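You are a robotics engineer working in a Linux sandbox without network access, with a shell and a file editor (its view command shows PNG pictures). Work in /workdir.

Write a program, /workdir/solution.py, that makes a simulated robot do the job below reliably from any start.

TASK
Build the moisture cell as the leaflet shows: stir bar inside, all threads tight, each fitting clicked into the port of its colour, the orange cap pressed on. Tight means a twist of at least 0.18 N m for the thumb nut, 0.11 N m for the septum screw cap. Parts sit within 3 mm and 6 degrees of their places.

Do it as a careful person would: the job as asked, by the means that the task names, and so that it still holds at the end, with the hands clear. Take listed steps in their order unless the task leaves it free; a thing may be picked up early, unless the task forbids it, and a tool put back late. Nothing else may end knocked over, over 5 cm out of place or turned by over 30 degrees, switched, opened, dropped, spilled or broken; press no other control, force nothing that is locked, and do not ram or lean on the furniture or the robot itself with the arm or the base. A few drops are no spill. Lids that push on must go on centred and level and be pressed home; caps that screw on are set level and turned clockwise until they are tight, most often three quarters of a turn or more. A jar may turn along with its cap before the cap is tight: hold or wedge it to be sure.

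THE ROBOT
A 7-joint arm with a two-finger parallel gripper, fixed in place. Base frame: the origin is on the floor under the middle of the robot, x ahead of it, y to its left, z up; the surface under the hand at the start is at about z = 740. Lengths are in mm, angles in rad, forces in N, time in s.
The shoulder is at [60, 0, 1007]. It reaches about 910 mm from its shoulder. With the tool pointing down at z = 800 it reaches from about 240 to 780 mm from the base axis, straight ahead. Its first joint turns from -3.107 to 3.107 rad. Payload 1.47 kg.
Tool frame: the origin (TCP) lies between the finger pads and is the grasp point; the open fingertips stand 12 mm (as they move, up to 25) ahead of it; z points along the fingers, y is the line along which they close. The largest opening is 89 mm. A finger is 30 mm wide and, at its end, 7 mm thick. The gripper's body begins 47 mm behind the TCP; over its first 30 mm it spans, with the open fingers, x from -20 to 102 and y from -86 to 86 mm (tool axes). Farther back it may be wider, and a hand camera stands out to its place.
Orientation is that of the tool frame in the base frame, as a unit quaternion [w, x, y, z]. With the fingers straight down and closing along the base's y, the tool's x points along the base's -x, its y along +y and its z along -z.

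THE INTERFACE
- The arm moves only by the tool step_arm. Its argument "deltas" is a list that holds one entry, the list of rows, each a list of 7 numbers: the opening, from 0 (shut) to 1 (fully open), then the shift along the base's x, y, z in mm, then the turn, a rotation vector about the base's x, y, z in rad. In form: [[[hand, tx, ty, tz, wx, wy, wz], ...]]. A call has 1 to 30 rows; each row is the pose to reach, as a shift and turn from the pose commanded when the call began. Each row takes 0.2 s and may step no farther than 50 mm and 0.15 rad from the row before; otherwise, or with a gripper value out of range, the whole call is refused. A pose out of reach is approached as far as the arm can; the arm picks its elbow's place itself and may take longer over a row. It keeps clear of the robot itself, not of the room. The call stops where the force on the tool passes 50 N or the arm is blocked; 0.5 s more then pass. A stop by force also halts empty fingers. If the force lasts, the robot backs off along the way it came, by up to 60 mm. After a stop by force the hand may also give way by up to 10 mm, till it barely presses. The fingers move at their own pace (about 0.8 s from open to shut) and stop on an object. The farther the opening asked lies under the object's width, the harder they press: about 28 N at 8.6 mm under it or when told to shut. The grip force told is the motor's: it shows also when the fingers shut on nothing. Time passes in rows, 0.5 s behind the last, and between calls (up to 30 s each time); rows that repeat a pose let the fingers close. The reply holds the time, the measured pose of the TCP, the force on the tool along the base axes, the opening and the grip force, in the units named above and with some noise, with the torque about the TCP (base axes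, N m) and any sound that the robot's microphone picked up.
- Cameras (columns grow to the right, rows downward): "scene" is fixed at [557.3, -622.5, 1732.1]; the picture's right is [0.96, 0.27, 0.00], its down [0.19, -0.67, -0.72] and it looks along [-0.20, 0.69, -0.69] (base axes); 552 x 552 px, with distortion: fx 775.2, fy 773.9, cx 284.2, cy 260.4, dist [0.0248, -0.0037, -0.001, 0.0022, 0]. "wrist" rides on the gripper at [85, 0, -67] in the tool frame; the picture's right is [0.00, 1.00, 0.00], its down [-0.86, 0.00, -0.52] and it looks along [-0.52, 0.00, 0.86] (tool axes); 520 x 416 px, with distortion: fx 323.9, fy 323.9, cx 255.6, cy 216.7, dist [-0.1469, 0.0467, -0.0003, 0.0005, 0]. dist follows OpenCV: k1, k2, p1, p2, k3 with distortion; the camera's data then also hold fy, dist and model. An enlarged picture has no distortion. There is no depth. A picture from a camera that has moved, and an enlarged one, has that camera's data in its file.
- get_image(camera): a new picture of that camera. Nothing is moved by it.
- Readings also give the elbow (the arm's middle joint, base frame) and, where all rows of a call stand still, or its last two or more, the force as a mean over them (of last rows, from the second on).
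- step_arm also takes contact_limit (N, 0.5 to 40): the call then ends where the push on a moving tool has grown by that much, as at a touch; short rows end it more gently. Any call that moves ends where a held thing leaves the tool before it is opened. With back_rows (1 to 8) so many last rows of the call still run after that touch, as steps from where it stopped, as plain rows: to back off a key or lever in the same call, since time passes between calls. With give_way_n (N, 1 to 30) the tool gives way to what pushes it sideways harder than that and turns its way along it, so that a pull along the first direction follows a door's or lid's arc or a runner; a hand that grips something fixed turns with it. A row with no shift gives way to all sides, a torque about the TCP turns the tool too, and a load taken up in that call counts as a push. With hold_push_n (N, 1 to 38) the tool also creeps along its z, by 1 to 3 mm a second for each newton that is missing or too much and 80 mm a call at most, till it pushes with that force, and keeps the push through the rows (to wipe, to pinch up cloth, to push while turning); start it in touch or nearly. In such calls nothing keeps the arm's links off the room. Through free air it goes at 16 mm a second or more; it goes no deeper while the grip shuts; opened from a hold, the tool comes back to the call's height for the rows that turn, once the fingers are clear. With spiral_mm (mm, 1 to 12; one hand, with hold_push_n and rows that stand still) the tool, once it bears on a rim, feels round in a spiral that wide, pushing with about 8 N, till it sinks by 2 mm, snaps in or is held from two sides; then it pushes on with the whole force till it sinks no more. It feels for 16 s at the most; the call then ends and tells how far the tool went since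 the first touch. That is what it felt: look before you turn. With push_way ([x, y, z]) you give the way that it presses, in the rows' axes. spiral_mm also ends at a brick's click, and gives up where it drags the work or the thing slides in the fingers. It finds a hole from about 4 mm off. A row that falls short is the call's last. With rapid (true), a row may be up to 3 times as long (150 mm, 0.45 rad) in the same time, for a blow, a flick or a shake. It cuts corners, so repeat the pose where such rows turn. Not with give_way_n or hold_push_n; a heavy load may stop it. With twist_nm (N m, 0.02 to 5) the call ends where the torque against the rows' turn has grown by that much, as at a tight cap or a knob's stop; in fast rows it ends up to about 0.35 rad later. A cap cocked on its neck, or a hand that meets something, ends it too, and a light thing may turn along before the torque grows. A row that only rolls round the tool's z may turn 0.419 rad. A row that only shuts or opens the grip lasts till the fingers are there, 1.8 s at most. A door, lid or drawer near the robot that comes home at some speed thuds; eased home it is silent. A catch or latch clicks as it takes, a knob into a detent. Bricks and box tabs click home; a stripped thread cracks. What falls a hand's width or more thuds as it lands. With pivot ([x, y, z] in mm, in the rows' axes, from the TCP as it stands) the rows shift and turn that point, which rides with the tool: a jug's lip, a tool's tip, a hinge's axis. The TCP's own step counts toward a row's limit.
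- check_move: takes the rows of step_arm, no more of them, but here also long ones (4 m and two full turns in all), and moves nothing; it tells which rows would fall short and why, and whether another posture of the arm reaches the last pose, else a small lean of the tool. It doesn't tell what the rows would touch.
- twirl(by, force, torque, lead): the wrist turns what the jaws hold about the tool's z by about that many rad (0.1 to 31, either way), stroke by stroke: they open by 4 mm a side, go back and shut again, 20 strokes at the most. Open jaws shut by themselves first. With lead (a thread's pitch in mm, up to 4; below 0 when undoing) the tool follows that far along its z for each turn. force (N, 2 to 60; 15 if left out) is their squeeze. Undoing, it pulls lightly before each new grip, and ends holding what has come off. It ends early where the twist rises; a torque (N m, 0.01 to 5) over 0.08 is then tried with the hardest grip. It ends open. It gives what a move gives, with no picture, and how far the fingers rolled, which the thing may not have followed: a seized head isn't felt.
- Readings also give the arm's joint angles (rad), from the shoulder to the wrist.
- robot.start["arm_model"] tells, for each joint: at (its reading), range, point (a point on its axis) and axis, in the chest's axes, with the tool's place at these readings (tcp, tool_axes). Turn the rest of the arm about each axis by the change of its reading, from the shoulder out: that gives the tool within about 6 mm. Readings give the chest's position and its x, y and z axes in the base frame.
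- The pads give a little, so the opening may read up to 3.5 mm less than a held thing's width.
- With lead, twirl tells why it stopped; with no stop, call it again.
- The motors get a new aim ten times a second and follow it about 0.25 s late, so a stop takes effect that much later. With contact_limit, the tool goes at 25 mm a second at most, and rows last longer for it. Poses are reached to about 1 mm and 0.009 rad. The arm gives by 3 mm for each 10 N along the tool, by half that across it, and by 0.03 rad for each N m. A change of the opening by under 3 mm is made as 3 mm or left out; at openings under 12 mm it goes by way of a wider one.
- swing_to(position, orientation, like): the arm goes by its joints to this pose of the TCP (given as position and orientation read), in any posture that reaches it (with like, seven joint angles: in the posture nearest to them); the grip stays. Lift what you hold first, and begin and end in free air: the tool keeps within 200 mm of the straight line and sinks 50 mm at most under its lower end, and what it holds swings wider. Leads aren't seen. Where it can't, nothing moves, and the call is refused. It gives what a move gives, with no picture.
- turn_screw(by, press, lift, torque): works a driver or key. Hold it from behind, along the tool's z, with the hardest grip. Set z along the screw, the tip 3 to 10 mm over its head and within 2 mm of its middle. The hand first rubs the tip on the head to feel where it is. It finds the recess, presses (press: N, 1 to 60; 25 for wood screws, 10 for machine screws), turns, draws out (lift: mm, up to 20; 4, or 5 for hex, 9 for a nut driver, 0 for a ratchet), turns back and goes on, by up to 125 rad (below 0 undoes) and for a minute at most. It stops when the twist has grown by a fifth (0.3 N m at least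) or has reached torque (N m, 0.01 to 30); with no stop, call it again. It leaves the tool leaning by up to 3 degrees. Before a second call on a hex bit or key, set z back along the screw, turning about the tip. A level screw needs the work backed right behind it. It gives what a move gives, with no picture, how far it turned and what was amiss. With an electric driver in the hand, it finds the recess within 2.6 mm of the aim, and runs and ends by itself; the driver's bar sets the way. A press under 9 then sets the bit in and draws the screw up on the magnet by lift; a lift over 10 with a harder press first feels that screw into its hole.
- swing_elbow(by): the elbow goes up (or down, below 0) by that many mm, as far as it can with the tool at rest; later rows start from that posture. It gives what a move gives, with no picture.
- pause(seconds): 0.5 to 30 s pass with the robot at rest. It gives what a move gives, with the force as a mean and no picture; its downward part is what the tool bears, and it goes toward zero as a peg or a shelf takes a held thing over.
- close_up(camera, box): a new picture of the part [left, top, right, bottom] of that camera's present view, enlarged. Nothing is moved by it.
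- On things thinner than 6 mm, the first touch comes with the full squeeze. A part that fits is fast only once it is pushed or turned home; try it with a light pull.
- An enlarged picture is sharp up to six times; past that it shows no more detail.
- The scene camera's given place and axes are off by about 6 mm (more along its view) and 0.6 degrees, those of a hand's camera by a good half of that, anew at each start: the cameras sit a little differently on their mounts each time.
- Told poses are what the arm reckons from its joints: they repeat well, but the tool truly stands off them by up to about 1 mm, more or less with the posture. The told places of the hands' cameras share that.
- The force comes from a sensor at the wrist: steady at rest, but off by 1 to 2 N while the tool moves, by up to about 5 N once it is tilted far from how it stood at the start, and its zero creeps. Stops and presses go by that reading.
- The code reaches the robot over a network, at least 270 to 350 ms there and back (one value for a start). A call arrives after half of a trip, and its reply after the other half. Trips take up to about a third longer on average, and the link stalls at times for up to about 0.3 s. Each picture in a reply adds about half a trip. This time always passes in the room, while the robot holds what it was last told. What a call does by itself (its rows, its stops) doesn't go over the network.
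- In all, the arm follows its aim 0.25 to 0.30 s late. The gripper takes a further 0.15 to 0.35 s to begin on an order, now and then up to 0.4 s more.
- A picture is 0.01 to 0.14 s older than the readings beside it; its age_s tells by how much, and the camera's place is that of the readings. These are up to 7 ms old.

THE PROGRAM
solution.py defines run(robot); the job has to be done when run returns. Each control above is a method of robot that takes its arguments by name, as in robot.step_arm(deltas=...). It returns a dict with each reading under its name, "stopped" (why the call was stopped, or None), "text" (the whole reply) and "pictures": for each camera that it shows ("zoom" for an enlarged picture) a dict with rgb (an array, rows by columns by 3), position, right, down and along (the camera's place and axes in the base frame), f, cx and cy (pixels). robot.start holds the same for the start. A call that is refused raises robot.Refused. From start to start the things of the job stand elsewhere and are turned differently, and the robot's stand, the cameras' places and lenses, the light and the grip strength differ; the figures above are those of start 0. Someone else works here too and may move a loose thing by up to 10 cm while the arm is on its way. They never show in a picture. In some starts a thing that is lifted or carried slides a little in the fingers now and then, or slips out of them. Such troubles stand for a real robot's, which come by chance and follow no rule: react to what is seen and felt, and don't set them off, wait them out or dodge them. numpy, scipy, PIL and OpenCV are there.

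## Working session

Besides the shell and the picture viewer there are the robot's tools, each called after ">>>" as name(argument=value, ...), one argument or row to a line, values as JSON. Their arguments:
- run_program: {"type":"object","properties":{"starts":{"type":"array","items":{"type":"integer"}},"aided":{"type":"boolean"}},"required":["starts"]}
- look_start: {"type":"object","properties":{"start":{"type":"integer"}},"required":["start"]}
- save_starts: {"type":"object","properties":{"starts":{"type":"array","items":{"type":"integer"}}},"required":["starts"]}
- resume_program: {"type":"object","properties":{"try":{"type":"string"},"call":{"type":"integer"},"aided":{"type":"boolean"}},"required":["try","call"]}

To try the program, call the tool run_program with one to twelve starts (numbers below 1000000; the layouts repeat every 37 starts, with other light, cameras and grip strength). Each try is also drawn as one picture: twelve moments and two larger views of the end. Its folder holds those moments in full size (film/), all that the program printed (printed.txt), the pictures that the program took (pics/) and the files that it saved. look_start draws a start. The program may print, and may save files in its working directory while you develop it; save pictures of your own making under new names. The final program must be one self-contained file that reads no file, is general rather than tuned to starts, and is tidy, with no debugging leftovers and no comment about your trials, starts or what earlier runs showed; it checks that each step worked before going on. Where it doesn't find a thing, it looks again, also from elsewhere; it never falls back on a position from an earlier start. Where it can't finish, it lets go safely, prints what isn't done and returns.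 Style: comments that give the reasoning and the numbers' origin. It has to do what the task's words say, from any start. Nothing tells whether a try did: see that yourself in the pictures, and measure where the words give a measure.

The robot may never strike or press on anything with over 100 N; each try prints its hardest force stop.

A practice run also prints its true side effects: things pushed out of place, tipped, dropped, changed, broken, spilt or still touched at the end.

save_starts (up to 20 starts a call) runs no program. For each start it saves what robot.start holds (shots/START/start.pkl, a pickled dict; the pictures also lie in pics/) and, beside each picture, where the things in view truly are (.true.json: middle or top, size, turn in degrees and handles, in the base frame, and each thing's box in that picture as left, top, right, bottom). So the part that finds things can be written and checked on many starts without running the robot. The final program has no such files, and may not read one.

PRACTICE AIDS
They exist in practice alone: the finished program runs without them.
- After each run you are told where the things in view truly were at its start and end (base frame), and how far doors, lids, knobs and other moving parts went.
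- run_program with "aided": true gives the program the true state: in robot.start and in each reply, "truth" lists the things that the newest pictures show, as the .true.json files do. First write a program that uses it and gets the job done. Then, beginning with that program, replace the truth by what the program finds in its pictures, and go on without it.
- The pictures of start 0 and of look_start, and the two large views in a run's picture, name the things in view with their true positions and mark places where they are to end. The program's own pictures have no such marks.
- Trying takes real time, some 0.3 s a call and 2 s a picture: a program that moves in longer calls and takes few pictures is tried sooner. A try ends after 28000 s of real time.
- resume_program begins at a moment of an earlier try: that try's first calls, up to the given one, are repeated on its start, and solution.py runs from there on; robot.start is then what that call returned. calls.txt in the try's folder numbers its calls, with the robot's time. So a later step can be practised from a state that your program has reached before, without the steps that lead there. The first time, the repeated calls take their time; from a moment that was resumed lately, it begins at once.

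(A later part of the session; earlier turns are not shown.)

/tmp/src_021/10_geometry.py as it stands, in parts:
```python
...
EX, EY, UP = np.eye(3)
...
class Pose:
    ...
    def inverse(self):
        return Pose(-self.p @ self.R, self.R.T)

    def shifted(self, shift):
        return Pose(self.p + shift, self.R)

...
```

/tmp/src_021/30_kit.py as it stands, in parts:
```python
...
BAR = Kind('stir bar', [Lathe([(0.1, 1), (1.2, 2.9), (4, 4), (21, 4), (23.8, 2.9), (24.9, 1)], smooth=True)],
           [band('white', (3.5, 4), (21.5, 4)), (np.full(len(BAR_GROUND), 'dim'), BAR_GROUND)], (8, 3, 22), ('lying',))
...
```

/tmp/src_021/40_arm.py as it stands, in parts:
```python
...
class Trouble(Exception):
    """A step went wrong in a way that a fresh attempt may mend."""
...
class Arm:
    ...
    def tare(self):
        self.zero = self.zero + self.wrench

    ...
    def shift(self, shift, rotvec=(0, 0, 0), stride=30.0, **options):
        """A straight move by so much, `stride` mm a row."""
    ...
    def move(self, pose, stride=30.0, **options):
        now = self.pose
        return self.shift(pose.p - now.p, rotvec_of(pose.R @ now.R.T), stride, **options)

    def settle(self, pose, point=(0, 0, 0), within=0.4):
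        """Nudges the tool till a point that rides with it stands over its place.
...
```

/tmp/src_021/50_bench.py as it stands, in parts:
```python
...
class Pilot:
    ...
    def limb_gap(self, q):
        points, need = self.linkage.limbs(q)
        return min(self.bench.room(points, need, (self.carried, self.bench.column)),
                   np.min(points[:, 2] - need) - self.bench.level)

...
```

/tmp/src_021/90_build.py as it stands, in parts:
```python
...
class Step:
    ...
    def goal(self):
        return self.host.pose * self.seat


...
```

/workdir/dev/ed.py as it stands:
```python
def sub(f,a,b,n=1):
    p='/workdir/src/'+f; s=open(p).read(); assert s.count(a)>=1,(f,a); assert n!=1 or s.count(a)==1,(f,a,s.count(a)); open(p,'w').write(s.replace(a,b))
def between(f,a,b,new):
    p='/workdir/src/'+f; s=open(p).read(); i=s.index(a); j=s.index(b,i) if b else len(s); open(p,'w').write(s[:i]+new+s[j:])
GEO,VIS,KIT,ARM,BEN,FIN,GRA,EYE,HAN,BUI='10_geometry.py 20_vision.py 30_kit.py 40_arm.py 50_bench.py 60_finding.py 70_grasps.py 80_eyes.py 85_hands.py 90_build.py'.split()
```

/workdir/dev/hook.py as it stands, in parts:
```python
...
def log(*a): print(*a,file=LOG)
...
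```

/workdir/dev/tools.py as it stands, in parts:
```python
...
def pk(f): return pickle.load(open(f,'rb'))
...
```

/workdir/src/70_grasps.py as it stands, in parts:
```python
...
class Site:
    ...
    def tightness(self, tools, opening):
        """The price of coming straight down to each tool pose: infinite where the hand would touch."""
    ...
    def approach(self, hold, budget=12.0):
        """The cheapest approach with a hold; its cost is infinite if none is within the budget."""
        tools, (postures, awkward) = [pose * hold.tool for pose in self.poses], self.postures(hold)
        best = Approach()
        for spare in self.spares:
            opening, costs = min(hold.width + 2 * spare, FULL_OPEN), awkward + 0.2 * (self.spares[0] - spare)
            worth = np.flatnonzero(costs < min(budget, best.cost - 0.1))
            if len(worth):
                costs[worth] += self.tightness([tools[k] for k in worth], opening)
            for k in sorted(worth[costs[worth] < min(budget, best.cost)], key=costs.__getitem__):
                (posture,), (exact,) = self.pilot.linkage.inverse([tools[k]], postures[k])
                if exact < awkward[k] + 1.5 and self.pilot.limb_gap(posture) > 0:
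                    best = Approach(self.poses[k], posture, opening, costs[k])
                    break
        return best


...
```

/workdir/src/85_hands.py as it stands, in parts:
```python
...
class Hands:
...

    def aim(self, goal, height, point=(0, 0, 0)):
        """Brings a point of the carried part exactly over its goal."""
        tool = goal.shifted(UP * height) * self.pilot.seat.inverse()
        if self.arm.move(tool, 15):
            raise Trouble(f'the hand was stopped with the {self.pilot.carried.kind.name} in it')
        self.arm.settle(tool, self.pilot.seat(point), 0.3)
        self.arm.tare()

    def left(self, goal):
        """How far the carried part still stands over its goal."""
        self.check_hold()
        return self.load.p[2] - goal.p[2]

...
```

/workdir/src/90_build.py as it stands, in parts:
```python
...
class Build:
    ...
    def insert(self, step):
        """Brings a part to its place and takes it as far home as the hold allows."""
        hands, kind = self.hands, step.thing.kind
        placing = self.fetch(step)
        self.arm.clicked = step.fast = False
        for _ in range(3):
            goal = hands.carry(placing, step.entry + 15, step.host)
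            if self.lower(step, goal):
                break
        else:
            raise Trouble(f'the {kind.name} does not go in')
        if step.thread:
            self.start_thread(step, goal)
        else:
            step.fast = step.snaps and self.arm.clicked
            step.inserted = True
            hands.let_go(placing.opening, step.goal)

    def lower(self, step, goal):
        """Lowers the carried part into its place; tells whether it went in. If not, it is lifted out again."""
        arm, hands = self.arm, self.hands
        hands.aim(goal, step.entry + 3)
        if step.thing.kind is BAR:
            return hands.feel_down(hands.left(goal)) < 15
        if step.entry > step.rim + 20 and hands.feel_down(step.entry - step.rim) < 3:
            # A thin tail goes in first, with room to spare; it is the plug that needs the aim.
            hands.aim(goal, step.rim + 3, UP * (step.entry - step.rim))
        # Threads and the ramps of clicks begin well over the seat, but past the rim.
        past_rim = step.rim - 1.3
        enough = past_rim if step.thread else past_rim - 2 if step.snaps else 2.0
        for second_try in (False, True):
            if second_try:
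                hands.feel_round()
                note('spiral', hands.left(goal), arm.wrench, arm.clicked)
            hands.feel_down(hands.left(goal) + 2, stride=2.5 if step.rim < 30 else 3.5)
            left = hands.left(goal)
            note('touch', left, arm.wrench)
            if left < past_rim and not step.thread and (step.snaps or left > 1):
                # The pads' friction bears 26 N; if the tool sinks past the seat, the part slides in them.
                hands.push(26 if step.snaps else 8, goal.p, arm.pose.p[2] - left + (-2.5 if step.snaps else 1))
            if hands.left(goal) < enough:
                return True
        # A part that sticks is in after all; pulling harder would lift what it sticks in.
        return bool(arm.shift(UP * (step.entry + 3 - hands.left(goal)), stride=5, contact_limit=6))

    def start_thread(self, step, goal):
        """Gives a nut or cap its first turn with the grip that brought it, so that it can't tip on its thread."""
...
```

```bash
cd /workdir; sed -n 378,428p runs/028_start90/log.txt | cut -c1-420; echo; sed -n 650,790p runs/028_start90/log.txt | cut -c1-250 | tail -95
```

```text
# in hand [ 0.14 -0.37 -0.59] [-0.    0.01 -0.  ] 0.86
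# sight lid [-1.01  1.3   0.19] 0.77
253 step_arm (1, array([  0.16,  -1.67,   2.02, -13.39,   0.01,   0.  ,   0.01]), {}) t 761.1 p [443.9, 445.2, 917.4] F [-0.4, 0.0, 0.1] T [-0.01, -0.05, 0.01] w 24.0 25.8 3.8s
254 step_arm (1, array([ 0.16, -0.32, -0.02,  0.06,  0.  ,  0.  ,  0.  ]), {}) t 762.1 p [443.7, 445.1, 917.1] F [-0.6, 0.1, 0.1] T [-0.01, -0.07, 0.01] w 24.0 26.1 2.2s
255 step_arm (10, array([  0.16,  -0.  ,  -0.  , -22.59,   0.  ,   0.  ,   0.  ]), {'contact_limit': 4.0}) t 764.5 p [443.3, 445.4, 904.0] F [-0.4, -0.2, 0.4] T [-0.02, -0.08, 0.01] w 24.0 25.8 stopped in row 8: the force on the tool changed by as much as was asked; the commanded pose now lies on the row's line, as far along as the tool got 7.4s
# touch 7.49 [ 0.2  -0.3   0.3  -0.01 -0.01  0.  ]
256 twirl {'by': 6.283185307179586, 'force': 15, 'torque': 0.16, 'lead': 2.0} t 792.6 p [444.7, 444.7, 901.9] F [-0.41, 0.07, 0.22] T [0.03, -0.05, 0.01] w 36.0 0.0 fingers rolled: 6.283 strokes: 3 110.4s
257 step_arm (1, array([ 0.41, -1.06,  0.85,  0.85,  0.  ,  0.  ,  0.  ]), {}) t 793.6 p [443.5, 445.8, 902.7] F [-0.7, -0.2, 0.3] T [0.03, -0.1, 0.02] w 36.0 0.1 2.8s
258 twirl {'by': 20, 'force': 15, 'torque': 0.16, 'lead': 2.0} t 851.9 p [445.3, 444.5, 898.6] F [-0.55, -0.1, 0.24] T [0.02, -0.08, 0.02] w 36.7 0.1 fingers rolled: 12.636 strokes: 6 stopped: the twist at the wrist rose to the torque asked for 194.7s
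# twirled 1.46 True
259 step_arm (2, array([ 0.42,  0.  ,  0.  , 45.  ,  0.  ,  0.  ,  0.  ]), {}) t 853.1 p [444.8, 444.5, 944.3] F [-0.7, 0.0, 0.3] T [0.0, -0.09, 0.02] w 36.7 0.0 3.0s
260 close_up None
# sight lid [-1.66 -0.18  0.18] 0.67
# on cell septum screw cap [ 0.02 -0.02  1.08] [0.56 0.56 0.12 0.06 0.05]
truth [('septum screw cap', array([  0.42,   0.07, 141.44]), 0)]
=== STATE 08 call 260
# DONE septum screw cap
# plan drying tube (np.float64(4.080960583054331), np.float64(0.3255114792014237), array([-0.98,  0.  , -0.2 ]), array([-5.,  0., 31.]))
261 step_arm (2, array([0.39, 0.  , 0.  , 0.  , 0.  , 0.  , 0.  ]), {}) t 864.2 p [444.9, 444.6, 944.0] F [-0.64, 0.01, 0.25] T [0.01, -0.09, 0.02] w 33.7 0.1 14.0s
262 swing_to {} t 866.1 p [600.7, 471.0, 896.6] F [-0.4, -0.3, 0.2] T [0.05, -0.04, 0.03] w 33.7 0.0 q [0.756, 0.892, 0.012, 0.956, -0.173, 1.178, 0.955] dq 0.00 3.0s
263 swing_to {} t 867.3 p [600.8, 470.8, 827.7] F [-0.3, -0.1, 0.1] T [0.02, -0.02, 0.03] w 33.7 0.0 q [0.756, 0.944, 0.005, 1.061, -0.183, 1.019, 0.981] dq 0.00 2.2s
264 close_up None
# inspect drying tube [-1.8  -0.78  0.  ] 0.9 0.73
265 step_arm (1, array([  0.39,   4.5 ,  -0.66, -29.64,  -0.  ,  -0.  ,  -0.03]), {}) t 869.0 p [605.4, 469.7, 797.4] F [-0.5, -0.3, 0.5] T [0.03, -0.04, 0.02] w 33.7 0.0 2.3s
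266 step_arm (6, array([  0.39,  -0.  ,  -0.  , -29.34,   0.  ,   0.  ,   0.  ]), {'contact_limit': 4.0}) t 871.1 p [606.1, 470.1, 768.9] F [-0.6, 0.0, 0.4] T [0.01, -0.08, 0.02] w 33.7 0.1 3.8s
267 step_arm (1, array([ 0.39, -0.46,  0.05, -0.01,  0.  ,  0.  ,  0.  ]), {}) t 872.1 p [604.8, 470.2, 768.4] F [-0.5, -0.1, 0.4] T [0.02, -0.06, 0.02] w 33.7 0.0 1.7s
268 step_arm (2, array([0., 0., 0., 0., 0., 0., 0.]), {}) t 873.7 p [604.9, 470.3, 768.7] F [-0.53, 0.05, 0.46] T [0.01, -0.07, 0.02] w 20.7 27.6 3.6s
269 close_up None
# in hand [ 0.23 -0.4  -0.74] [-0.    0.01  0.  ] 0.9
270 step_arm (2, array([ 0.,  0.,  0., 60.,  0.,  0.,  0.]), {}) t 875.8 p [604.8, 470.1, 828.6] F [-0.8, -0.2, -0.1] T [0.02, -0.11, 0.03] w 20.7 27.9 5.6s
271 swing_to {} t 879.5 p [553.1, 535.7, 922.3] F [-0.7, -0.3, 0.2] T [0.02, -0.03, 0.01] w 20.7 28.2 q [1.375, 0.663, -0.625, 1.738, -0.192, 0.113, -0.817] dq 0.04 12.3s
272 swing_to {} t 882.6 p [450.2, 449.7, 1062.1] F [-0.6, -0.2, 0.4] T [-0.04, 0.04, -0.01] w 20.7 27.9 q [2.03, 0.387, -1.285, 2.447, -0.124, -0.808, -2.691] dq 0.02 8.2s
273 swing_to {} t 884.0 p [450.4, 449.8, 992.1] F [-0.8, -0.3, 0.6] T [-0.05, 0.05, -0.01] w 20.7 27.4 q [1.696, 0.531, -0.916, 2.447, -0.03, -1.014, -2.702] dq 0.01 3.4s
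274 step_arm (3, array([  0.  ,  -0.16,  -0.02, -74.75,  -0.  ,  -0.  ,  -0.  ]), {}) t 885.5 p [449.9, 449.3, 917.0] F [-0.4, 0.1, 0.3] T [-0.04, 0.03, -0.03] w 20.7 28.6 3.8s
275 close_up None
# in hand [ 0.07 -0.43 -0.49] [-0.    0.01  0.  ] 0.7
# sight lid [-7.76 -5.83  0.  ] 0.0
276 step_arm (1, array([  0.  ,   0.09,   0.86, -11.67,   0.  ,   0.  ,   0.  ]), {}) t 887.3 p [450.5, 450.0, 905.4] F [-0.7, -0.2, 0.4] T [-0.04, 0.03, -0.03] w 20.7 28.0 6.5s
277 step_arm (1, array([ 0.  , -0.34,  0.14, -0.05,  0.  ,  0.  ,  0.  ]), {}) t 888.3 p [450.2, 450.8, 905.7] F [0.2, -0.7, 1.2] T [-0.06, 0.02, -0.03] w 20.7 28.3 4.9s
278 step_arm (1, array([ 0.  , -0.12, -0.17, -0.13,  0.  ,  0.  ,  0.  ]), {}) t 889.4 p [450.2, 450.8, 905.7] F [-0.6, 0.0, 0.7] T [-0.04, 0.04, -0.03] w 20.7 28.0 4.7s
279 step_arm (1, array([ 0.  , -0.07, -0.14, -0.09,  0.  ,  0.  ,  0.  ]), {}) t 890.4 p [450.3, 450.8, 905.6] F [-0.6, -0.2, 0.6] T [-0.04, 0.03, -0.02] w 20.7 27.9 4.9s
280 step_arm (9, array([  0. ,  -0. ,  -0. , -21.3,   0. ,   0. ,   0. ]), {'contact_limit': 4.0}) t 891.8 p [450.3, 450.7, 905.5] F [-0.7, -0.2, 1.1] T [-0.05, 0.03, -0.04] w 20.7 27.1 stopped in row 3: the force on the tool changed by as much as was asked; the commanded pose now lies on the row's line, as far along as the tool got 6.6s
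# touch 19.2 [-0.1   0.    0.5  -0.01  0.   -0.02]
281 step_arm (2, array([0., 0., 0., 0., 0., 0., 0.]), {'hold_push_n': 8, 'spiral_mm': 3, 'push_way': [0, 0, -1]}) t 909.2 p [452.5, 451.1, 904.3] F [0.74, -0.33, 8.32] T [0.01, 0.02, -0.02] w 20.7 28.2 the tool went since the first touch: [2.6, 0.4, -0.6] 89.9s
282 step_arm (2, array([ 0.  ,  1.86,  0.16,  5.56,  0.01, -0.01, -0.  ]), {}) t 910.5 p [454.2, 448.4, 905.7] F [-2.2, 1.5, 1.3] T [0.04, 0.07, 0.02] w 20.7 28.4 7.2s
# spiral 19.62 [-1.6   1.7   0.7   0.08  0.04  0.04] False
283 step_arm (9, array([  0.  ,  -0.  ,  -0.  , -21.62,   0.  ,   0.  ,   0.  ]), {'contact_limit': 4.0}) t 911.9 p [455.1, 447.0, 905.8] F [-1.1, 0.8, 1.4] T [-0.01, 0.03, -0.04] w 20.7 27.5 stopped in row 3: the force on the tool changed by as much as was asked; the commanded pose now lies on the row's line, as far along as the tool got 6.1s
# touch 19.78 [-0.5   1.    0.8   0.03  0.   -0.02]
284 step_arm (1, array([ 0.  , -0.  , -0.  , -0.78,  0.  ,  0.  ,  0.  ]), {'contact_limit': 6}) t 912.9 p [455.1, 446.9, 905.7] F [-1.3, -0.2, 3.2] T [-0.02, 0.04, -0.04] w 20.7 28.0 5.4s
285 step_arm (3, array([ 0.,  0.,  0., 90.,  0.,  0.,  0.]), {}) t 914.5 p [455.1, 446.5, 995.0] F [-0.6, -0.1, 0.3] T [-0.03, 0.02, -0.03] w 20.7 27.8 5.5s
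286 swing_to {} t 915.6 p [449.9, 449.9, 992.1] F [-0.7, -0.3, 0.6] T [-0.05, 0.05, -0.01] w 20.7 28.8 q [1.719, 0.541, -0.937, 2.449, -0.024, -1.009, -2.695] dq 0.01 3.0s

486 step_arm (1, array([ 0.  ,  0.29, -0.2 , -4.09,  0.  ,  0.  ,  0.  ]), {}) t 1374.1 p [450.1, 450.5, 906.9] F [-4.2, -1.8, 12.1] T [-0.16, 0.05, -0.05] w 20.7 28.1 4.3s
487 step_arm (1, array([ 0.  , -0.3 , -0.46, -3.86,  0.  ,  0.  ,  0.  ]), {}) t 1375.1 p [450.0, 450.4, 906.8] F [-4.3, -1.6, 18.6] T [-0.2, 0.04, -0.05] w 20.7 28.2 4.0s
488 step_arm (1, array([ 0.  , -0.36, -0.57, -3.91,  0.  ,  0.  ,  0.  ]), {}) t 1376.2 p [450.0, 450.3, 906.8] F [-4.9, -0.8, 24.2] T [-0.23, 0.03, -0.09] w 20.7 28.1 3.7s
489 step_arm (11, array([  0.  ,  -0.  ,  -0.  , -25.05,   0.  ,   0.  ,   0.  ]), {'contact_limit': 4.0}) t 1377.6 p [450.0, 450.2, 907.1] F [-0.5, 1.6, 3.6] T [-0.09, 0.04, -0.04] w 20.7 28.1 stopped in row 3: the force on the tool changed by as mu
# touch 23.13 [  4.4    2.4  -20.6    0.14   0.01   0.05]
490 step_arm (2, array([0., 0., 0., 0., 0., 0., 0.]), {'hold_push_n': 8, 'spiral_mm': 3, 'push_way': [0, 0, -1]}) t 1395.0 p [450.5, 449.2, 907.5] F [0.1, 1.58, 8.57] T [0.01, 0.03, -0.04] w 20.7 28.1 the tool went since the first touch: [0.6, -0.8, 
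491 step_arm (3, array([ 0.  ,  0.89, -0.77, -9.66, -0.01,  0.01, -0.  ]), {}) t 1396.4 p [450.4, 448.9, 907.2] F [-4.4, 3.2, 23.4] T [-0.02, 0.16, -0.1] w 20.7 28.1 5.5s
# spiral 23.16 [ 0.5   4.   -0.8   0.21  0.13 -0.01] False
492 step_arm (11, array([  0.  ,  -0.  ,  -0.  , -25.16,   0.  ,   0.  ,   0.  ]), {'contact_limit': 4.0}) t 1397.9 p [450.4, 448.8, 907.5] F [-1.0, -0.1, 3.4] T [-0.06, 0.08, -0.05] w 20.7 27.7 stopped in row 3: the force on the tool changed by as m
# touch 23.52 [  3.9    0.7  -20.8    0.17   0.05   0.04]
493 step_arm (1, array([ 0.  , -0.  , -0.  , -4.52,  0.  ,  0.  ,  0.  ]), {'contact_limit': 6}) t 1399.2 p [450.4, 448.8, 907.6] F [-0.8, 0.1, 2.4] T [-0.06, 0.07, -0.04] w 20.7 27.8 stopped in row 1: the force on the tool changed by as much as was 
494 step_arm (2, array([0.35, 0.  , 0.  , 0.  , 0.  , 0.  , 0.  ]), {}) t 1400.8 p [450.4, 448.8, 907.7] F [-0.69, 0.06, 1.13] T [-0.07, 0.06, -0.07] w 30.8 0.1 heard: thud 5.5s
495 step_arm (5, array([ 0.35,  0.  ,  0.  , 12.  ,  0.  ,  0.  ,  0.  ]), {}) t 1402.7 p [450.7, 448.5, 918.9] F [-0.7, 0.0, 0.7] T [-0.07, 0.06, -0.05] w 30.8 0.1 2.4s
496 step_arm (3, array([ 0.35,  0.  ,  0.  , 75.  ,  0.  ,  0.  ,  0.  ]), {}) t 1404.1 p [451.0, 449.0, 994.1] F [-0.7, 0.1, 0.6] T [-0.06, 0.04, -0.06] w 30.8 0.1 1.7s
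497 step_arm (2, array([0., 0., 0., 0., 0., 0., 0.]), {}) t 1406.1 p [451.0, 449.1, 994.3] F [-0.72, -0.01, 0.63] T [-0.06, 0.05, -0.05] w 0.0 22.6 2.4s
498 swing_to {} t 1408.0 p [450.5, 449.6, 1063.7] F [-0.7, -0.1, 0.8] T [-0.06, 0.06, -0.05] w 0.0 22.7 q [1.977, 0.419, -1.227, 2.447, -0.082, -0.885, -2.697] dq 0.01 2.8s
499 swing_to {} t 1411.3 p [522.4, 522.4, 978.6] F [-0.9, 0.0, 0.8] T [-0.04, -0.03, -0.03] w 0.0 22.2 q [1.398, 0.464, -0.592, 1.78, -0.08, 0.311, -0.634] dq 0.04 4.8s
500 swing_to {} t 1414.6 p [464.7, 464.4, 1041.2] F [-0.7, 0.3, 0.4] T [-0.04, -0.08, 0.02] w 0.0 22.7 q [0.852, 0.524, 0.002, 1.117, 0.003, 1.497, 1.372] dq 0.01 6.3s
501 swing_to {} t 1415.9 p [464.3, 464.0, 970.6] F [-0.9, 0.0, 0.4] T [-0.01, -0.12, 0.02] w 0.0 22.8 q [0.85, 0.508, 0.003, 1.342, 0.002, 1.29, 1.372] dq 0.01 1.8s
502 step_arm (1, array([  0.  ,   0.13,   0.07, -14.26,  -0.  ,  -0.  ,  -0.  ]), {}) t 1416.9 p [464.6, 464.0, 957.4] F [-0.9, 0.0, 0.3] T [0.0, -0.12, 0.03] w 0.0 22.3 1.5s
503 step_arm (8, array([  0.,  -0.,  -0., -19.,   0.,   0.,   0.]), {'contact_limit': 4.0}) t 1419.4 p [464.7, 464.2, 937.7] F [-0.9, -0.1, 0.4] T [0.01, -0.13, 0.02] w 0.0 22.7 3.0s
504 step_arm (2, array([ 0.  , -0.83, -1.07, -5.86, -0.01,  0.  , -0.  ]), {}) t 1420.6 p [463.2, 463.3, 932.3] F [-0.7, 0.2, 0.3] T [-0.03, -0.09, 0.02] w 0.0 21.9 1.9s
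# pushed -5.04 [ 0.2   0.2  -0.   -0.03  0.03 -0.01] False
505 step_arm (1, array([ 0.  ,  0.07,  0.03,  0.01, -0.  ,  0.  , -0.  ]), {}) t 1421.6 p [463.2, 463.2, 932.3] F [-0.6, 0.2, 0.4] T [-0.04, -0.08, 0.02] w 0.0 22.2 1.5s
506 step_arm (2, array([ 0.,  0.,  0., 45.,  0.,  0.,  0.]), {}) t 1422.9 p [463.4, 463.2, 976.8] F [-0.7, 0.2, 0.1] T [-0.02, -0.1, 0.02] w 0.0 23.0 1.8s
507 close_up None
# sight lid [-0.95  0.97  0.15] 0.85
# on cell drying tube [ 0.   -0.   12.11] [0.02 0.02 0.02 0.02 0.02]
508 swing_to {} t 1427.6 p [442.2, 500.5, 986.7] F [-0.7, 0.1, 0.8] T [0.0, -0.08, 0.03] w 0.0 22.4 q [0.946, 0.648, 0.04, 1.07, -0.161, 1.491, -1.098] dq 0.04 6.7s
509 close_up None
# sight lid [ 1.55 -2.97  0.18] 0.65
# on cell drying tube [-0.   -0.   -0.07] [0.05 0.02 0.03 0.05 0.02]
510 swing_to {} t 1430.6 p [421.3, 463.6, 986.6] F [-0.7, 0.1, 0.6] T [-0.01, -0.09, 0.02] w 0.0 22.8 q [0.939, 0.319, 0.017, 1.599, -0.143, 1.14, -2.131] dq 0.02 4.2s
511 close_up None
# sight lid [ 2.74 -0.22  0.14] 0.7
# on cell drying tube [-0.   0.  -0.9] [0.1  0.02 0.05 0.05 0.03]
# TROUBLE the drying tube is not at its place
512 close_up None
# sight lid [ 2.75 -0.37  0.14] 0.7
# on cell drying tube [-0.    0.   -0.83] [0.08 0.02 0.05 0.06 0.03]
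513 swing_to {} t 1434.5 p [442.5, 501.0, 985.7] F [-0.9, 0.1, -0.1] T [-0.02, -0.13, 0.04] w 0.0 22.6 q [0.963, 0.651, 0.009, 1.066, -0.138, 1.491, -1.108] dq 0.01 3.7s
514 close_up None
# sight lid [ 1.06 -1.35  0.16] 0.85
# on cell drying tube [0.   0.   6.39] [0.01 0.03 0.04 0.02 0.02]
515 swing_to {} t 1439.5 p [486.1, 427.0, 986.7] F [-0.8, 0.1, 0.2] T [-0.01, -0.11, 0.0] w 0.0 22.6 q [0.733, 0.422, 0.0, 1.44, 0.155, 1.25, 1.735] dq 0.01 7.1s
516 close_up None
# sight lid [-0.63  2.04  0.16] 0.71
# on cell drying tube [-0.   -0.    3.13] [0.03 0.06 0.06 0.04 0.02]
517 step_arm (2, array([1., 0., 0., 0., 0., 0., 0.]), {}) t 1442.5 p [486.1, 427.2, 986.5] F [-0.73, 0.18, 0.25] T [-0.02, -0.1, 0.0] w 88.7 0.0 3.2s
518 swing_to {} t 1445.5 p [438.1, 437.1, 1016.5] F [-1.0, 0.3, 0.7] T [-0.07, -0.08, -0.06] w 88.7 0.0 q [0.744, 0.0, 0.113, 2.114, 0.002, 0.487, -0.003] dq 0.11 3.5s
519 get_image None
# find drying tube 0.67
520 step_arm (2, array([1., 0., 0., 0., 0., 0., 0.]), {}) t 1447.6 p [438.3, 437.0, 1016.2] F [-0.9, 0.29, 0.55] T [-0.07, -0.08, -0.05] w 88.7 0.1 2.3s
521 swing_to {} t 1449.6 p [518.1, 506.4, 977.0] F [-0.7, 0.0, 0.4] T [-0.01, -0.09, 0.0] w 88.7 0.0 q [0.787, 0.513, 0.063, 1.414, -0.04, 0.918, 0.429] dq 0.01 2.7s
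522 swing_to {} t 1451.4 p [550.9, 525.4, 894.6] F [-0.9, 0.2, 0.4] T [-0.04, -0.11, 0.02] w 88.7 0.0 q [0.862, 1.009, -0.044, 0.738, -0.042, 1.328, 0.848] dq 0.04 2.4s
523 close_up None
524 swing_to {} t 1454.8 p [525.3, 549.9, 894.8] F [-1.1, 0.0, 0.2] T [-0.01, -0.15, 0.01] w 88.7 0.0 q [0.838, 1.007, 0.024, 0.74, 0.051, 1.321, -0.737] dq 0.02 4.1s
525 close_up None
526 swing_to {} t 1458.1 p [500.9, 524.0, 910.1] F [-0.6, 0.3, -0.2] T [-0.03, -0.08, 0.02] w 88.7 0.1 q [0.805, 1.019, 0.11, 0.649, -0.016, 1.541, -2.274] dq 0.11 3.8s
527 step_arm (1, array([  1.  ,   0.41,  -0.11, -15.27,  -0.  ,  -0.  ,   0.  ]), {}) t 1459.2 p [501.7, 523.4, 894.9] F [-0.4, 0.2, 0.3] T [-0.02, -0.05, 0.01] w 88.7 0.0 1.7s
528 close_up None
# fallen drying tube 0.54 (array([526.45, 522.87, 748.56]), array([-0.71, -0.7 ,  0.  ]))
# plan drying tube None
# park drying tube
529 step_arm (2, array([0.39, 0.  , 0.  , 0.  , 0.  , 0.  , 0.  ]), {}) t 1477.7 p [501.5, 523.5, 894.6] F [-0.69, 0.08, 0.23] T [-0.01, -0.1, 0.02] w 34.3 0.1 19.9s
530 step_arm (1, array([ 0.39,  0.  ,  0.  , 15.  ,  0.  ,  0.  ,  0.  ]), {}) t 1479.0 p [501.9, 523.9, 909.9] F [-0.7, 0.3, 0.7] T [-0.04, -0.1, 0.02] w 34.3 0.0 1.5s
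531 swing_to {} t 1482.7 p [535.6, 532.3, 824.5] F [-0.8, 0.0, 0.2] T [0.0, -0.11, 0.01] w 34.3 0.0 q [0.846, 1.133, -0.01, 0.696, 0.01, 1.316, 0.054] dq 0.01 4.5s
532 close_up None
# inspect drying tube [-1.84  0.37  0.  ] 0.82 0.75
533 step_arm (2, array([  0.39,  -1.74,   0.08, -29.96,   0.  ,  -0.  ,  -0.  ]), {}) t 1484.5 p [533.1, 532.7, 794.0] F [-1.1, 0.4, 0.2] T [-0.04, -0.15, 0.01] w 34.3 0.1 2.4s
534 step_arm (1, array([ 0.39,  0.31, -0.19,  0.27,  0.  ,  0.  ,  0.  ]), {}) t 1485.7 p [534.4, 531.8, 794.3] F [-1.0, 0.1, 0.1] T [-0.02, -0.13, 0.01] w 34.3 0.0 1.5s
535 step_arm (6, array([  0.39,  -0.  ,  -0.  , -29.76,   0.  ,   0.  ,   0.  ]), {'contact_limit': 4.0}) t 1487.7 p [534.1, 532.1, 765.3] F [-0.7, 0.5, 0.4] T [-0.07, -0.1, 0.02] w 34.3 0.1 4.1s
536 step_arm (2, array([0., 0., 0., 0., 0., 0., 0.]), {}) t 1489.5 p [534.0, 532.2, 765.5] F [-1.0, 0.52, 1.17] T [0.01, -0.08, 0.02] w 20.7 28.2 3.3s
537 close_up None
# in hand [ 0.46 -0.47 -0.81] [ 0.    0.01 -0.  ] 0.86
538 step_arm (2, array([ 0.,  0.,  0., 60.,  0.,  0.,  0.]), {}) t 1491.5 p [533.6, 531.6, 825.9] F [-0.7, 0.1, 0.2] T [-0.01, -0.09, 0.01] w 20.7 27.7 3.3s
# TROUBLE no clear way was found
539 step_arm (2, array([0., 0., 0., 0., 0., 0., 0.]), {}) t 1493.0 p [533.5, 531.9, 825.5] F [-0.64, 0.11, 0.06] T [-0.01, -0.09, 0.01] w 20.7 28.0 2.7s
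540 swing_to {} t 1494.1 p [533.7, 532.1, 820.6] F [-0.8, 0.0, 0.4] T [0.0, -0.11, 0.02] w 20.7 28.1 q [0.846, 1.098, -0.007, 0.773, 0.003, 1.264, 0.063] dq 0.01 2.1s
541 step_arm (2, array([  0.  ,   0.12,   0.29, -30.1 ,  -0.  ,   0.  ,  -0.  ]), {}) t 1495.4 p [533.7, 533.2, 790.4] F [-0.6, 0.3, 0.5] T [-0.04, -0.09, 0.02] w 20.7 27.6 2.3s
542 close_up None
# in hand [ 0.37 -0.48 -0.67] [ 0.    0.01 -0.  ] 0.84
543 step_arm (2, array([  0.  ,   0.15,  -1.36, -19.35,  -0.  ,   0.  ,  -0.  ]), {}) t 1497.3 p [534.0, 532.0, 771.2] F [-0.8, 0.5, 0.2] T [-0.06, -0.1, 0.02] w 20.7 27.4 3.5s
544 step_arm (4, array([ 0., -0., -0., -9.,  0.,  0.,  0.]), {'contact_limit': 4.0}) t 1499.2 p [533.9, 532.1, 765.5] F [-0.6, 0.4, 0.6] T [-0.05, -0.09, 0.02] w 20.7 28.1 stopped in row 4: the force on the tool changed by as much as was asked; the c
545 step_arm (2, array([0.39, 0.  , 0.  , 0.  , 0.  , 0.  , 0.  ]), {}) t 1500.8 p [533.9, 532.1, 765.5] F [-0.64, 0.3, 0.35] T [-0.04, -0.09, 0.02] w 34.9 0.1 3.3s
546 step_arm (5, array([ 0.39,  0.  ,  0.  , 12.  ,  0.  ,  0.  ,  0.  ]), {}) t 1502.7 p [533.8, 531.2, 777.2] F [-0.8, 0.4, 0.2] T [-0.05, -0.11, 0.02] w 34.9 0.1 2.4s
547 step_arm (1, array([ 0.39,  0.  ,  0.  , 30.  ,  0.  ,  0.  ,  0.  ]), {}) t 1503.8 p [533.4, 531.6, 807.0] F [-0.9, 0.1, 0.7] T [-0.01, -0.11, 0.02] w 34.9 0.1 1.7s
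# plan drying tube None
# park drying tube
548 step_arm (2, array([0.39, 0.  , 0.  , 0.  , 0.  , 0.  , 0.  ]), {}) t 1516.7 p [533.7, 531.6, 807.2] F [-0.73, 0.12, 0.31] T [-0.01, -0.1, 0.02] w 34.9 0.1 15.8s
549 swing_to {} t 1518.0 p [534.2, 532.7, 824.8] F [-0.7, 0.2, 0.5] T [-0.03, -0.09, 0.01] w 34.9 0.0 q [0.843, 1.126, 0.0, 0.709, 0.0, 1.311, 0.063] dq 0.02 1.7s
550 close_up None
# inspect drying tube [-1.98  1.82  0.  ] 0.85 0.76
551 step_arm (2, array([  0.39,  -2.26,   1.44, -30.26,   0.  ,  -0.  ,   0.01]), {}) t 1519.8 p [531.5, 533.4, 794.6] F [-0.6, -0.1, 0.5] T [0.02, -0.08, 0.01] w 34.9 0.1 2.3s
552 step_arm (7, array([  0.39,  -0.  ,  -0.  , -30.06,   0.  ,   0.  ,   0.  ]), {'contact_limit': 4.0}) t 1522.4 p [531.4, 533.8, 765.2] F [-0.5, 0.1, 0.8] T [0.0, -0.07, 0.02] w 34.9 0.1 stopped in row 7: the force on the tool changed by as much a
```

```bash
cd /workdir/dev; cat > t58.py <<'E'
from tools import *
import re
for d in sorted(glob.glob('/workdir/runs/02[018]_start*')):
    try: S=pk(d+'/state_00.pkl')
    except: continue
    L=open(d+'/log.txt').read().splitlines()
    tw=[float(l.split()[2]) for l in L if l.startswith('# twirled') and 'True' in l]
    oc=[float(re.findall(r'\[([^\]]*)\]',l)[0].split()[2]) for l in L if l.startswith('# on cell') and max(map(float,re.findall(r'\[([^\]]*)\]',l)[1].split()))>.2]
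    print(d[-11:], 'level %.2f'%S['level'], np.array(S['mount'][0]), tw, 'on cell med %.2f max %.2f'%(np.median(oc),max(oc)))
E
python t58.py
```

```text
numpy/_core/fromnumeric.py:3860: RuntimeWarning: Mean of empty slice.
  return _methods._mean(a, axis=axis, dtype=dtype,
numpy/_core/_methods.py:144: RuntimeWarning: invalid value encountered in scalar divide
  ret = ret.dtype.type(ret / rcount)
Traceback (most recent call last):
  File "/workdir/dev/t58.py", line 9, in <module>
    print(d[-11:], 'level %.2f'%S['level'], np.array(S['mount'][0]), tw, 'on cell med %.2f max %.2f'%(np.median(oc),max(oc)))
                                                                                                                    ~~~^^^^
ValueError: max() iterable argument is empty
```

```bash
cd /workdir; cat src/20_vision.py | sed -n 150,304p
```

```text
        pixels = self.project(points)
        along = unit(self.project(points + 0.1 * tangents) - pixels)
        return pixels, np.column_stack([-along[:, 1], along[:, 0]])


def toned(rgb):
    """Square-root tone scale: edges between two dark faces count nearly as much as bright ones."""
    return np.sqrt(np.maximum(rgb, 0) + 12) * 22


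def find_edges(view, pixels, normals, reach):
    """The strongest near colour step along each normal: its offset in pixels and its height."""
    steps = np.arange(-math.ceil(reach) - 4, math.ceil(reach) + 4.1, 0.5)
    along = normals[:, ::-1] * [1, -1]
    line = pixels[:, None] + steps[None, :, None] * normals[:, None]
    profile = toned(sum(view.sample(line + k * along[:, None]) for k in (-2, -1, 0, 1, 2)) / 5)
    slope = ndimage.gaussian_filter1d(profile, 2.0, axis=1, order=1, mode='nearest')
    strength = np.sqrt((slope ** 2).mean(-1)) * 6
    mid, before, after = strength[:, 1:-1], strength[:, :-2], strength[:, 2:]
    offsets = steps[1:-1]
    peak = (mid >= before) & (mid > after) & (np.abs(offsets) <= reach)
    best = np.argmax(peak * np.sqrt(mid) * np.exp(-(offsets / reach) ** 2), axis=1)
    k = np.arange(len(best))
    a, b, c = before[k, best], mid[k, best], after[k, best]
    fine = np.clip(0.25 * (a - c) / np.minimum(a - 2 * b + c, -1e-6), -0.25, 0.25)
    return offsets[best] + fine, b * peak[k, best]


def match_edges(view, solids, pose, reach_mm):
    """Pairs the visible model edges with the picture's: own points, found pixels, normals, weights."""
    scale = view.scale(pose.p)
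    points, tangents = outline(solids, pose, view.eye, max(0.9, 4 / scale))
    pixels, normals = view.normals(pose(points), tangents @ pose.R.T)
    keep = view.sees(pose(points), 4)
    points, pixels, normals = points[keep], pixels[keep], normals[keep]
    if not len(points):
        return points, pixels, normals, np.zeros(0)
    offsets, strength = find_edges(view, pixels, normals, max(reach_mm * scale, 1.8))
    # Grain gives steps of about 3 on this tone scale; true edges give 10 and more.
    return points, pixels + offsets[:, None] * normals, normals, np.clip((strength - 4) / 14, 0, 1)


def solve(misfit, x, weights, softness, stiffness):
    """Gauss-Newton with Cauchy weights; `stiffness` ties each unknown weakly to zero."""
    for _ in range(4):
        r = misfit(x)
        J = np.column_stack([(misfit(x + 1e-4 * e) - r) / 1e-4 for e in np.eye(len(x))])
        w = weights / (1 + (r / softness) ** 2)
        A = J.T @ (J * w[:, None]) + np.diag(stiffness)
        x = x - np.linalg.solve(A, J.T @ (w * r) + stiffness * x)
    return x


def nudged(pose, freedom, x, about):
    """The pose after moving by x along the freedoms: rows of (shift in mm, turn in rad about `about`)."""
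    move = x @ freedom
    return pose.turned(turn(move[3:]), about).shifted(move[:3])


def freedoms(shifts=(), turns=()):
    """Turns are scaled to 1/30 rad a unit, so that a unit moves a part's edge by about 1 mm."""
    return np.array([[*s, 0, 0, 0] for s in shifts] + [[0, 0, 0, *np.divide(t, 30)] for t in turns], float)


def middle_of(solids):
    corners = np.vstack([solid.corners() for solid in solids])
    return (corners.min(0) + corners.max(0)) / 2


def fit(views, solids, pose, freedom, reaches=(1.5, 0.8, 0.4, 0.3), stiffness=0.002):
    """Moves a model along its freedoms till its edges lie on those of the pictures.

    Gives the pose and the share of the model's edges that the pictures bear out."""
    start, about = pose, pose(middle_of(solids))
    x = np.zeros(len(freedom))
    stiffness = np.broadcast_to(stiffness, x.shape)
    for reach in reaches:
        pairs = [match_edges(view, solids, pose, reach) for view in views]
        weights = np.concatenate([pair[3] for pair in pairs])
        if weights.sum() < 6:
            return start, 0.0
        scales = [view.scale(about) for view in views]

        def misfit(y):
            moved = nudged(start, freedom, y, about)
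            return np.concatenate([((view.project(moved(points)) - found) * normals).sum(1) / scale
                                   for view, scale, (points, found, normals, _) in zip(views, scales, pairs)])

        pixel = np.concatenate([np.full(len(pair[3]), 1 / scale) for pair, scale in zip(pairs, scales)])
        x = solve(misfit, x, weights, np.maximum(reach / 3, 0.5 * pixel), stiffness)
        pose = nudged(start, freedom, x, about)
    close = np.abs(misfit(x)) < np.maximum(0.25, 0.9 * pixel)
    return pose, float((close * np.minimum(weights * 3, 1)).mean())


def score_map(view, solids, skin, pose, radius, grain):
    """Slides a model over a picture, up to `radius` mm either way in steps of about `grain`.

    Gives the scores (0 to 1), the pixels to a step and the share of the model that is in sight. A score
    is the clearness of the edges under the outline, lessened where the skin's colours are wrong."""
    scale = view.scale(pose(middle_of(solids)))
    shrink = max(1, int(scale * grain + 0.3))
    n = math.ceil(radius * scale / shrink)
    blank = np.zeros((2 * n + 1, 2 * n + 1), np.float32)

    def mean_of(maps, pixels):
        total = blank.copy()
        for image, (u, v) in zip(maps, np.round((pixels + 0.5) / shrink - 0.5).astype(int).tolist()):
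            left, top = max(u - n, 0), max(v - n, 0)
            patch = image[top:v + n + 1, left:u + n + 1]
            top, left = top - v + n, left - u + n
            total[top:top + patch.shape[0], left:left + patch.shape[1]] += patch
        return total / len(pixels)

    points, tangents = outline(solids, pose, view.eye, max(1.5, 2.5 * shrink / scale))
    seen = view.sees(pose(points))
    if seen.sum() < 8:
        return blank, shrink, 0.0
    share = seen.mean()
    pixels, normals = view.normals(pose(points[seen]), tangents[seen] @ pose.R.T)
    ways = np.round(np.arctan2(normals[:, 1], normals[:, 0]) * 8 / math.pi).astype(int) % 8
    scores = mean_of([view.slopes(shrink)[way] for way in ways], pixels)
    if skin:
        colours, spots = skin
        seen = view.sees(pose(spots)) & ~hidden(spots, pose.local(view.eye), solids)
        if not seen.any():
            return blank, shrink, 0.0
        scores *= mean_of([view.shade(colour, shrink) for colour in colours[seen]], view.project(pose(spots[seen]))) ** 2
    return scores, shrink, share


def sweep(view, solids, skin, pose, radius, grain):
    """The best shift of a model in pixels, its score and the share of the model that is in sight."""
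    scores, shrink, share = score_map(view, solids, skin, pose, radius, grain)
    v, u = np.unravel_index(np.argmax(scores), scores.shape)
    return (np.array([u, v], float) - len(scores) // 2) * shrink, float(scores[v, u]), share


def search(view, solids, skin, poses, radius, grain=0.5):
    """The best of some poses after sliding each on its level, and its score."""
    best, best_score = poses[0], 0.0
    for pose in poses:
        shift, score, share = sweep(view, solids, skin, pose, radius, grain)
        score *= min(1, share / 0.6)  # a thing that is mostly out of sight proves little
        if score > best_score:
            middle = pose(middle_of(solids))
            best = pose.shifted(view.at_height(view.project(middle) + shift, middle[2]) - middle)
            best_score = score
    return best, best_score


def evidence(views, solids, skin, pose, slack=1.5):
    """How well all views that have a thing in sight bear its pose out (0 to 1)."""
    scores, shares = np.transpose([sweep(view, solids, skin, pose, slack, slack / 2)[1:] for view in views])
    return float(scores @ shares ** 2 / max(shares @ shares, 0.4))
```

```bash
cd /workdir/dev; sed -i 's/max(oc))/max(oc,default=0))/' t58.py; python t58.py 2>/dev/null; grep -n "def calibrate" -A42 ../src/60_finding.py
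```

```text
020_start18 level 740.08 [4.23 0.79 6.74] [] on cell med nan max 0.00
020_start19 level 739.59 [ 2.36 -1.25  4.63] [] on cell med nan max 0.00
020_start37 level 738.44 [ 0.33 -0.38  5.7 ] [] on cell med nan max 0.00
020_start39 level 738.98 [-1.82 -1.7   0.75] [] on cell med nan max 0.00
020_start40 level 740.48 [ 3.48  0.77 -5.89] [] on cell med nan max 0.00
020_start41 level 739.62 [ 0.48 -0.08 -1.59] [] on cell med nan max 0.00
020_start42 level 740.60 [ 3.13  6.16 -0.1 ] [] on cell med nan max 0.00
020_start43 level 739.66 [ 3.38 -2.87 -0.25] [] on cell med nan max 0.00
020_start44 level 739.95 [0.89 0.43 5.89] [] on cell med nan max 0.00
020_start45 level 739.76 [-1.98  1.06  5.46] [] on cell med nan max 0.00
020_start46 level 740.25 [0.58 2.56 5.13] [] on cell med nan max 0.00
020_start47 level 739.38 [ 4.37 -2.78  0.06] [] on cell med nan max 0.00
/021_start1 level 740.35 [ 1.75 -2.64 -5.7 ] [0.32, 1.37, 1.01] on cell med 0.45 max 1.93
021_start12 level 739.97 [-2.44  0.6  -3.58] [0.43, 0.91, 1.65] on cell med 0.34 max 5.78
021_start15 level 740.32 [0.4  1.62 0.46] [0.99, 1.42, 1.26] on cell med 0.29 max 0.74
021_start16 level 739.95 [-0.92  0.32 -2.18] [] on cell med -1.05 max -1.05
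021_start18 level 739.97 [3.58 0.55 6.85] [0.96, 0.5, -0.29] on cell med 0.45 max 1.61
021_start19 level 739.79 [ 2.42 -1.13  4.56] [1.16, 0.27, 1.98] on cell med 0.03 max 1.83
021_start37 level 738.40 [ 0.76 -0.32  5.59] [0.15, 0.28, 1.49] on cell med 0.35 max 1.52
021_start40 level 740.01 [ 3.83 -0.17 -5.72] [0.06, 0.55, 1.31] on cell med 0.38 max 1.35
021_start41 level 739.40 [ 0.4   0.12 -1.51] [0.65, 0.67, 1.68] on cell med 0.50 max 1.47
021_start43 level 739.64 [ 3.25 -2.31  0.08] [0.23, 0.9, 1.08] on cell med 0.19 max 1.00
021_start44 level 740.22 [1.13 1.01 5.46] [0.46, 0.47, 1.51] on cell med 0.46 max 0.85
021_start47 level 739.39 [ 4.06 -3.73  0.08] [0.38, 0.5, 1.11] on cell med 0.24 max 1.34
028_start74 level 739.90 [-2.05  1.51  5.26] [0.57, 0.69, 1.45] on cell med 0.36 max 1.83
028_start76 level 739.33 [ 0.71 -2.77 -0.12] [0.72, 0.56, 1.38] on cell med 0.33 max 0.84
028_start77 level 739.53 [ 1.99 -2.72  1.31] [0.64, 0.59, 1.64] on cell med 0.45 max 1.14
028_start79 level 739.64 [-1.41 -3.08  0.46] [0.5, 0.84, 1.36] on cell med 0.22 max 0.85
028_start80 level 740.21 [-0.   -3.45  0.29] [0.38, 0.55, 2.54] on cell med 0.34 max 1.34
028_start82 level 739.61 [ 2.23  1.82 -0.76] [0.53, 0.43, 1.54] on cell med 0.60 max 1.61
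028_start83 level 738.85 [-0.96 -0.85  4.23] [0.36, 0.42, 0.98] on cell med 0.40 max 5.69
028_start85 level 738.45 [ 2.41 -2.6   1.92] [0.44, 0.37, -1.49] on cell med 0.36 max 2.39
028_start87 level 739.34 [-1.69  1.51 -2.71] [0.41, 0.03, 1.58] on cell med 0.32 max 2.16
028_start88 level 739.76 [-2.81 -1.12  1.55] [0.4, 0.15, 1.48] on cell med 0.19 max 0.91
028_start90 level 738.06 [-1.04  0.61  2.08] [1.43, 1.1, 1.46] on cell med 0.69 max 1.22
028_start91 level 739.38 [ 2.36 -1.49  0.3 ] [0.53, 0.24, 1.22] on cell med 0.57 max 0.82
48:def calibrate(views, base):
49-    """The hand camera's true place on its mount, and the base's pose, from views of its ring and studs."""
50-    mount_moves, base_moves = freedoms(np.eye(3), np.eye(3) / 10), freedoms(np.eye(3), [UP])
51-    apparent = []
52-    for view in views:
53-        view.camera = view.told
54-        # The told camera is off by up to 12 mm, so each view first finds the base for itself.
55-        guesses = [base.shifted(view.camera.axis * depth) for depth in (-8, 0, 8)]
56-        pose, _ = search(view, BASE_MARKS, None, guesses, 25, 0.8)
57-        apparent.append(fit([view], BASE_MARKS, pose, base_moves, (3, 2, 1, 0.6))[0])
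58-
59-    def unpack(x):
60-        return nudged(Pose(), mount_moves, x[:6], np.zeros(3)), nudged(base, base_moves, x[6:], base.p)
61-
62-    x = np.zeros(10)
63-    for reach, softness in ((0.8, 30), (1.5, 0.6), (1.0, 0.6), (0.6, 0.6), (0.4, 0.6)):
64-        pairs = [match_edges(view, BASE_MARKS, pose, reach) for view, pose in zip(views, apparent)]
65-
66-        def misfit(y):
67-            mount, pose = unpack(y)
68-            return np.concatenate([((view.project(pose(points), view.told * mount) - found) * normals).sum(1)
69-                                   / view.scale(base.p) for view, (points, found, normals, _) in zip(views, pairs)])
70-
71-        weights = np.concatenate([pair[3] for pair in pairs])
72-        for soft in (softness, 0.6):
73-            x = solve(misfit, x, weights, soft, np.full(10, 0.01))
74-        mount, pose = unpack(x)
75-        apparent = [pose] * len(views)
76-        for view in views:
77-            view.camera = view.told * mount
78-    return mount, pose, float(np.average(np.abs(misfit(x)) < 0.6, weights=weights + 0.1))
79-
80-
81-class Finder:
82-    """Finds things in wide pictures of the bench."""
83-
84-    def __init__(self, bench):
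85-        self.bench = bench
86-        self.area = None  # the outline of the bench top
87-
88-    def find_base(self, view):
89-        """The base shows as a blue ring, 68 mm across; the turn comes from its block and studs."""
90-        best, best_score, level = None, 0.3, self.bench.level
```

```bash
cd /workdir/dev; cat > _e.py <<'E'
from ed import *
sub(GRA,"""                if exact < awkward[k] + 1.5 and self.pilot.limb_gap(posture) > 0:
""","""                # The fingers need their room when shut on the part, too: a neighbour may stand between them.
                if (exact < awkward[k] + 1.5 and self.pilot.limb_gap(posture) > 0
                        and self.tightness([tools[k]], hold.width)[0] < np.inf):
""")
between(HAN,"    def aim(self","    def left(self",'''    def aim(self, goal, height, point=(0, 0, 0)):
        """Brings a point of the carried part exactly over its goal; tells whether nothing was in the way."""
        tool = goal.shifted(UP * height) * self.pilot.seat.inverse()
        if self.arm.move(tool, 5, contact_limit=7):
            return False
        self.arm.settle(tool, self.pilot.seat(point), 0.3)
        self.arm.tare()
        return True

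''')
sub(BUI,"""        else:
            raise Trouble(f'the {kind.name} does not go in')
""","""        else:
            self.pilot.blocked.append(placing.pose * hands.hold.tool)
            raise Trouble(f'the {kind.name} does not go in')
""")
sub(BUI,"""        hands.aim(goal, step.entry + 3)
        if step.thing.kind is BAR:
""","""        if not hands.aim(goal, step.entry + 3):
            return False
        if step.thing.kind is BAR:
""")
sub(BUI,"""        # A part that sticks is in after all; pulling harder would lift what it sticks in.
        return bool(arm.shift(UP * (step.entry + 3 - hands.left(goal)), stride=5, contact_limit=6))
""","""        # A part that sticks is in after all; pulling harder would lift what it sticks in.
        left = hands.left(goal)
        return left < step.entry and bool(arm.shift(UP * (step.entry + 3 - left), stride=5, contact_limit=6))
""")
E
python _e.py; cat ed.py; grep -n "def aim" -A12 ../src/85_hands.py; sed -n '/^548/,$p' ../runs/028_start90/log.txt | grep -n "swing\|#" | cut -c1-250 | head -30
```

```text
def sub(f,a,b,n=1):
    p='/workdir/src/'+f; s=open(p).read(); assert s.count(a)>=1,(f,a); assert n!=1 or s.count(a)==1,(f,a,s.count(a)); open(p,'w').write(s.replace(a,b))
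def between(f,a,b,new):
    p='/workdir/src/'+f; s=open(p).read(); i=s.index(a); j=s.index(b,i) if b else len(s); open(p,'w').write(s[:i]+new+s[j:])
GEO,VIS,KIT,ARM,BEN,FIN,GRA,EYE,HAN,BUI='10_geometry.py 20_vision.py 30_kit.py 40_arm.py 50_bench.py 60_finding.py 70_grasps.py 80_eyes.py 85_hands.py 90_build.py'.split()
130:    def aim(self, goal, height, point=(0, 0, 0)):
131-        """Brings a point of the carried part exactly over its goal; tells whether nothing was in the way."""
132-        tool = goal.shifted(UP * height) * self.pilot.seat.inverse()
133-        if self.arm.move(tool, 5, contact_limit=7):
134-            return False
135-        self.arm.settle(tool, self.pilot.seat(point), 0.3)
136-        self.arm.tare()
137-        return True
138-
139-    def left(self, goal):
140-        """How far the carried part still stands over its goal."""
141-        self.check_hold()
142-        return self.load.p[2] - goal.p[2]
2:549 swing_to {} t 1518.0 p [534.2, 532.7, 824.8] F [-0.7, 0.2, 0.5] T [-0.03, -0.09, 0.01] w 34.9 0.0 q [0.843, 1.126, 0.0, 0.709, 0.0, 1.311, 0.063] dq 0.02 1.7s
4:# inspect drying tube [-1.98  1.82  0.  ] 0.85 0.76
9:# in hand [ 0.13 -0.3  -0.98] [-0.    0.01  0.  ] 0.81
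11:# TROUBLE no clear way was found
13:557 swing_to {} t 1528.9 p [530.9, 533.9, 820.1] F [-0.7, 0.1, 0.3] T [-0.01, -0.1, 0.01] w 20.7 27.5 q [0.846, 1.091, 0.007, 0.785, -0.009, 1.257, 0.063] dq 0.01 2.0s
16:# in hand [ 0.02 -0.33 -0.85] [-0.    0.01  0.  ] 0.86
24:# plan drying tube None
25:# park drying tube
27:568 swing_to {} t 1554.7 p [531.4, 533.7, 824.8] F [-1.2, 0.1, 0.5] T [-0.01, -0.16, 0.0] w 34.3 0.0 q [0.843, 1.108, 0.012, 0.738, -0.012, 1.295, 0.063] dq 0.01 1.7s
29:# inspect drying tube [-0.42 -0.16  0.  ] 0.75 0.75
35:# in hand [ 0.98 -0.4  -0.69] [-0.  0.  0.] 0.85
38:577 swing_to {} t 1566.1 p [531.3, 534.3, 820.2] F [-0.7, 0.2, 0.1] T [-0.02, -0.1, 0.02] w 20.7 27.8 q [0.841, 1.107, 0.016, 0.756, -0.016, 1.278, 0.073] dq 0.02 3.0s
41:# in hand [ 0.86 -0.4  -0.49] [-0. -0.  0.] 0.8
```

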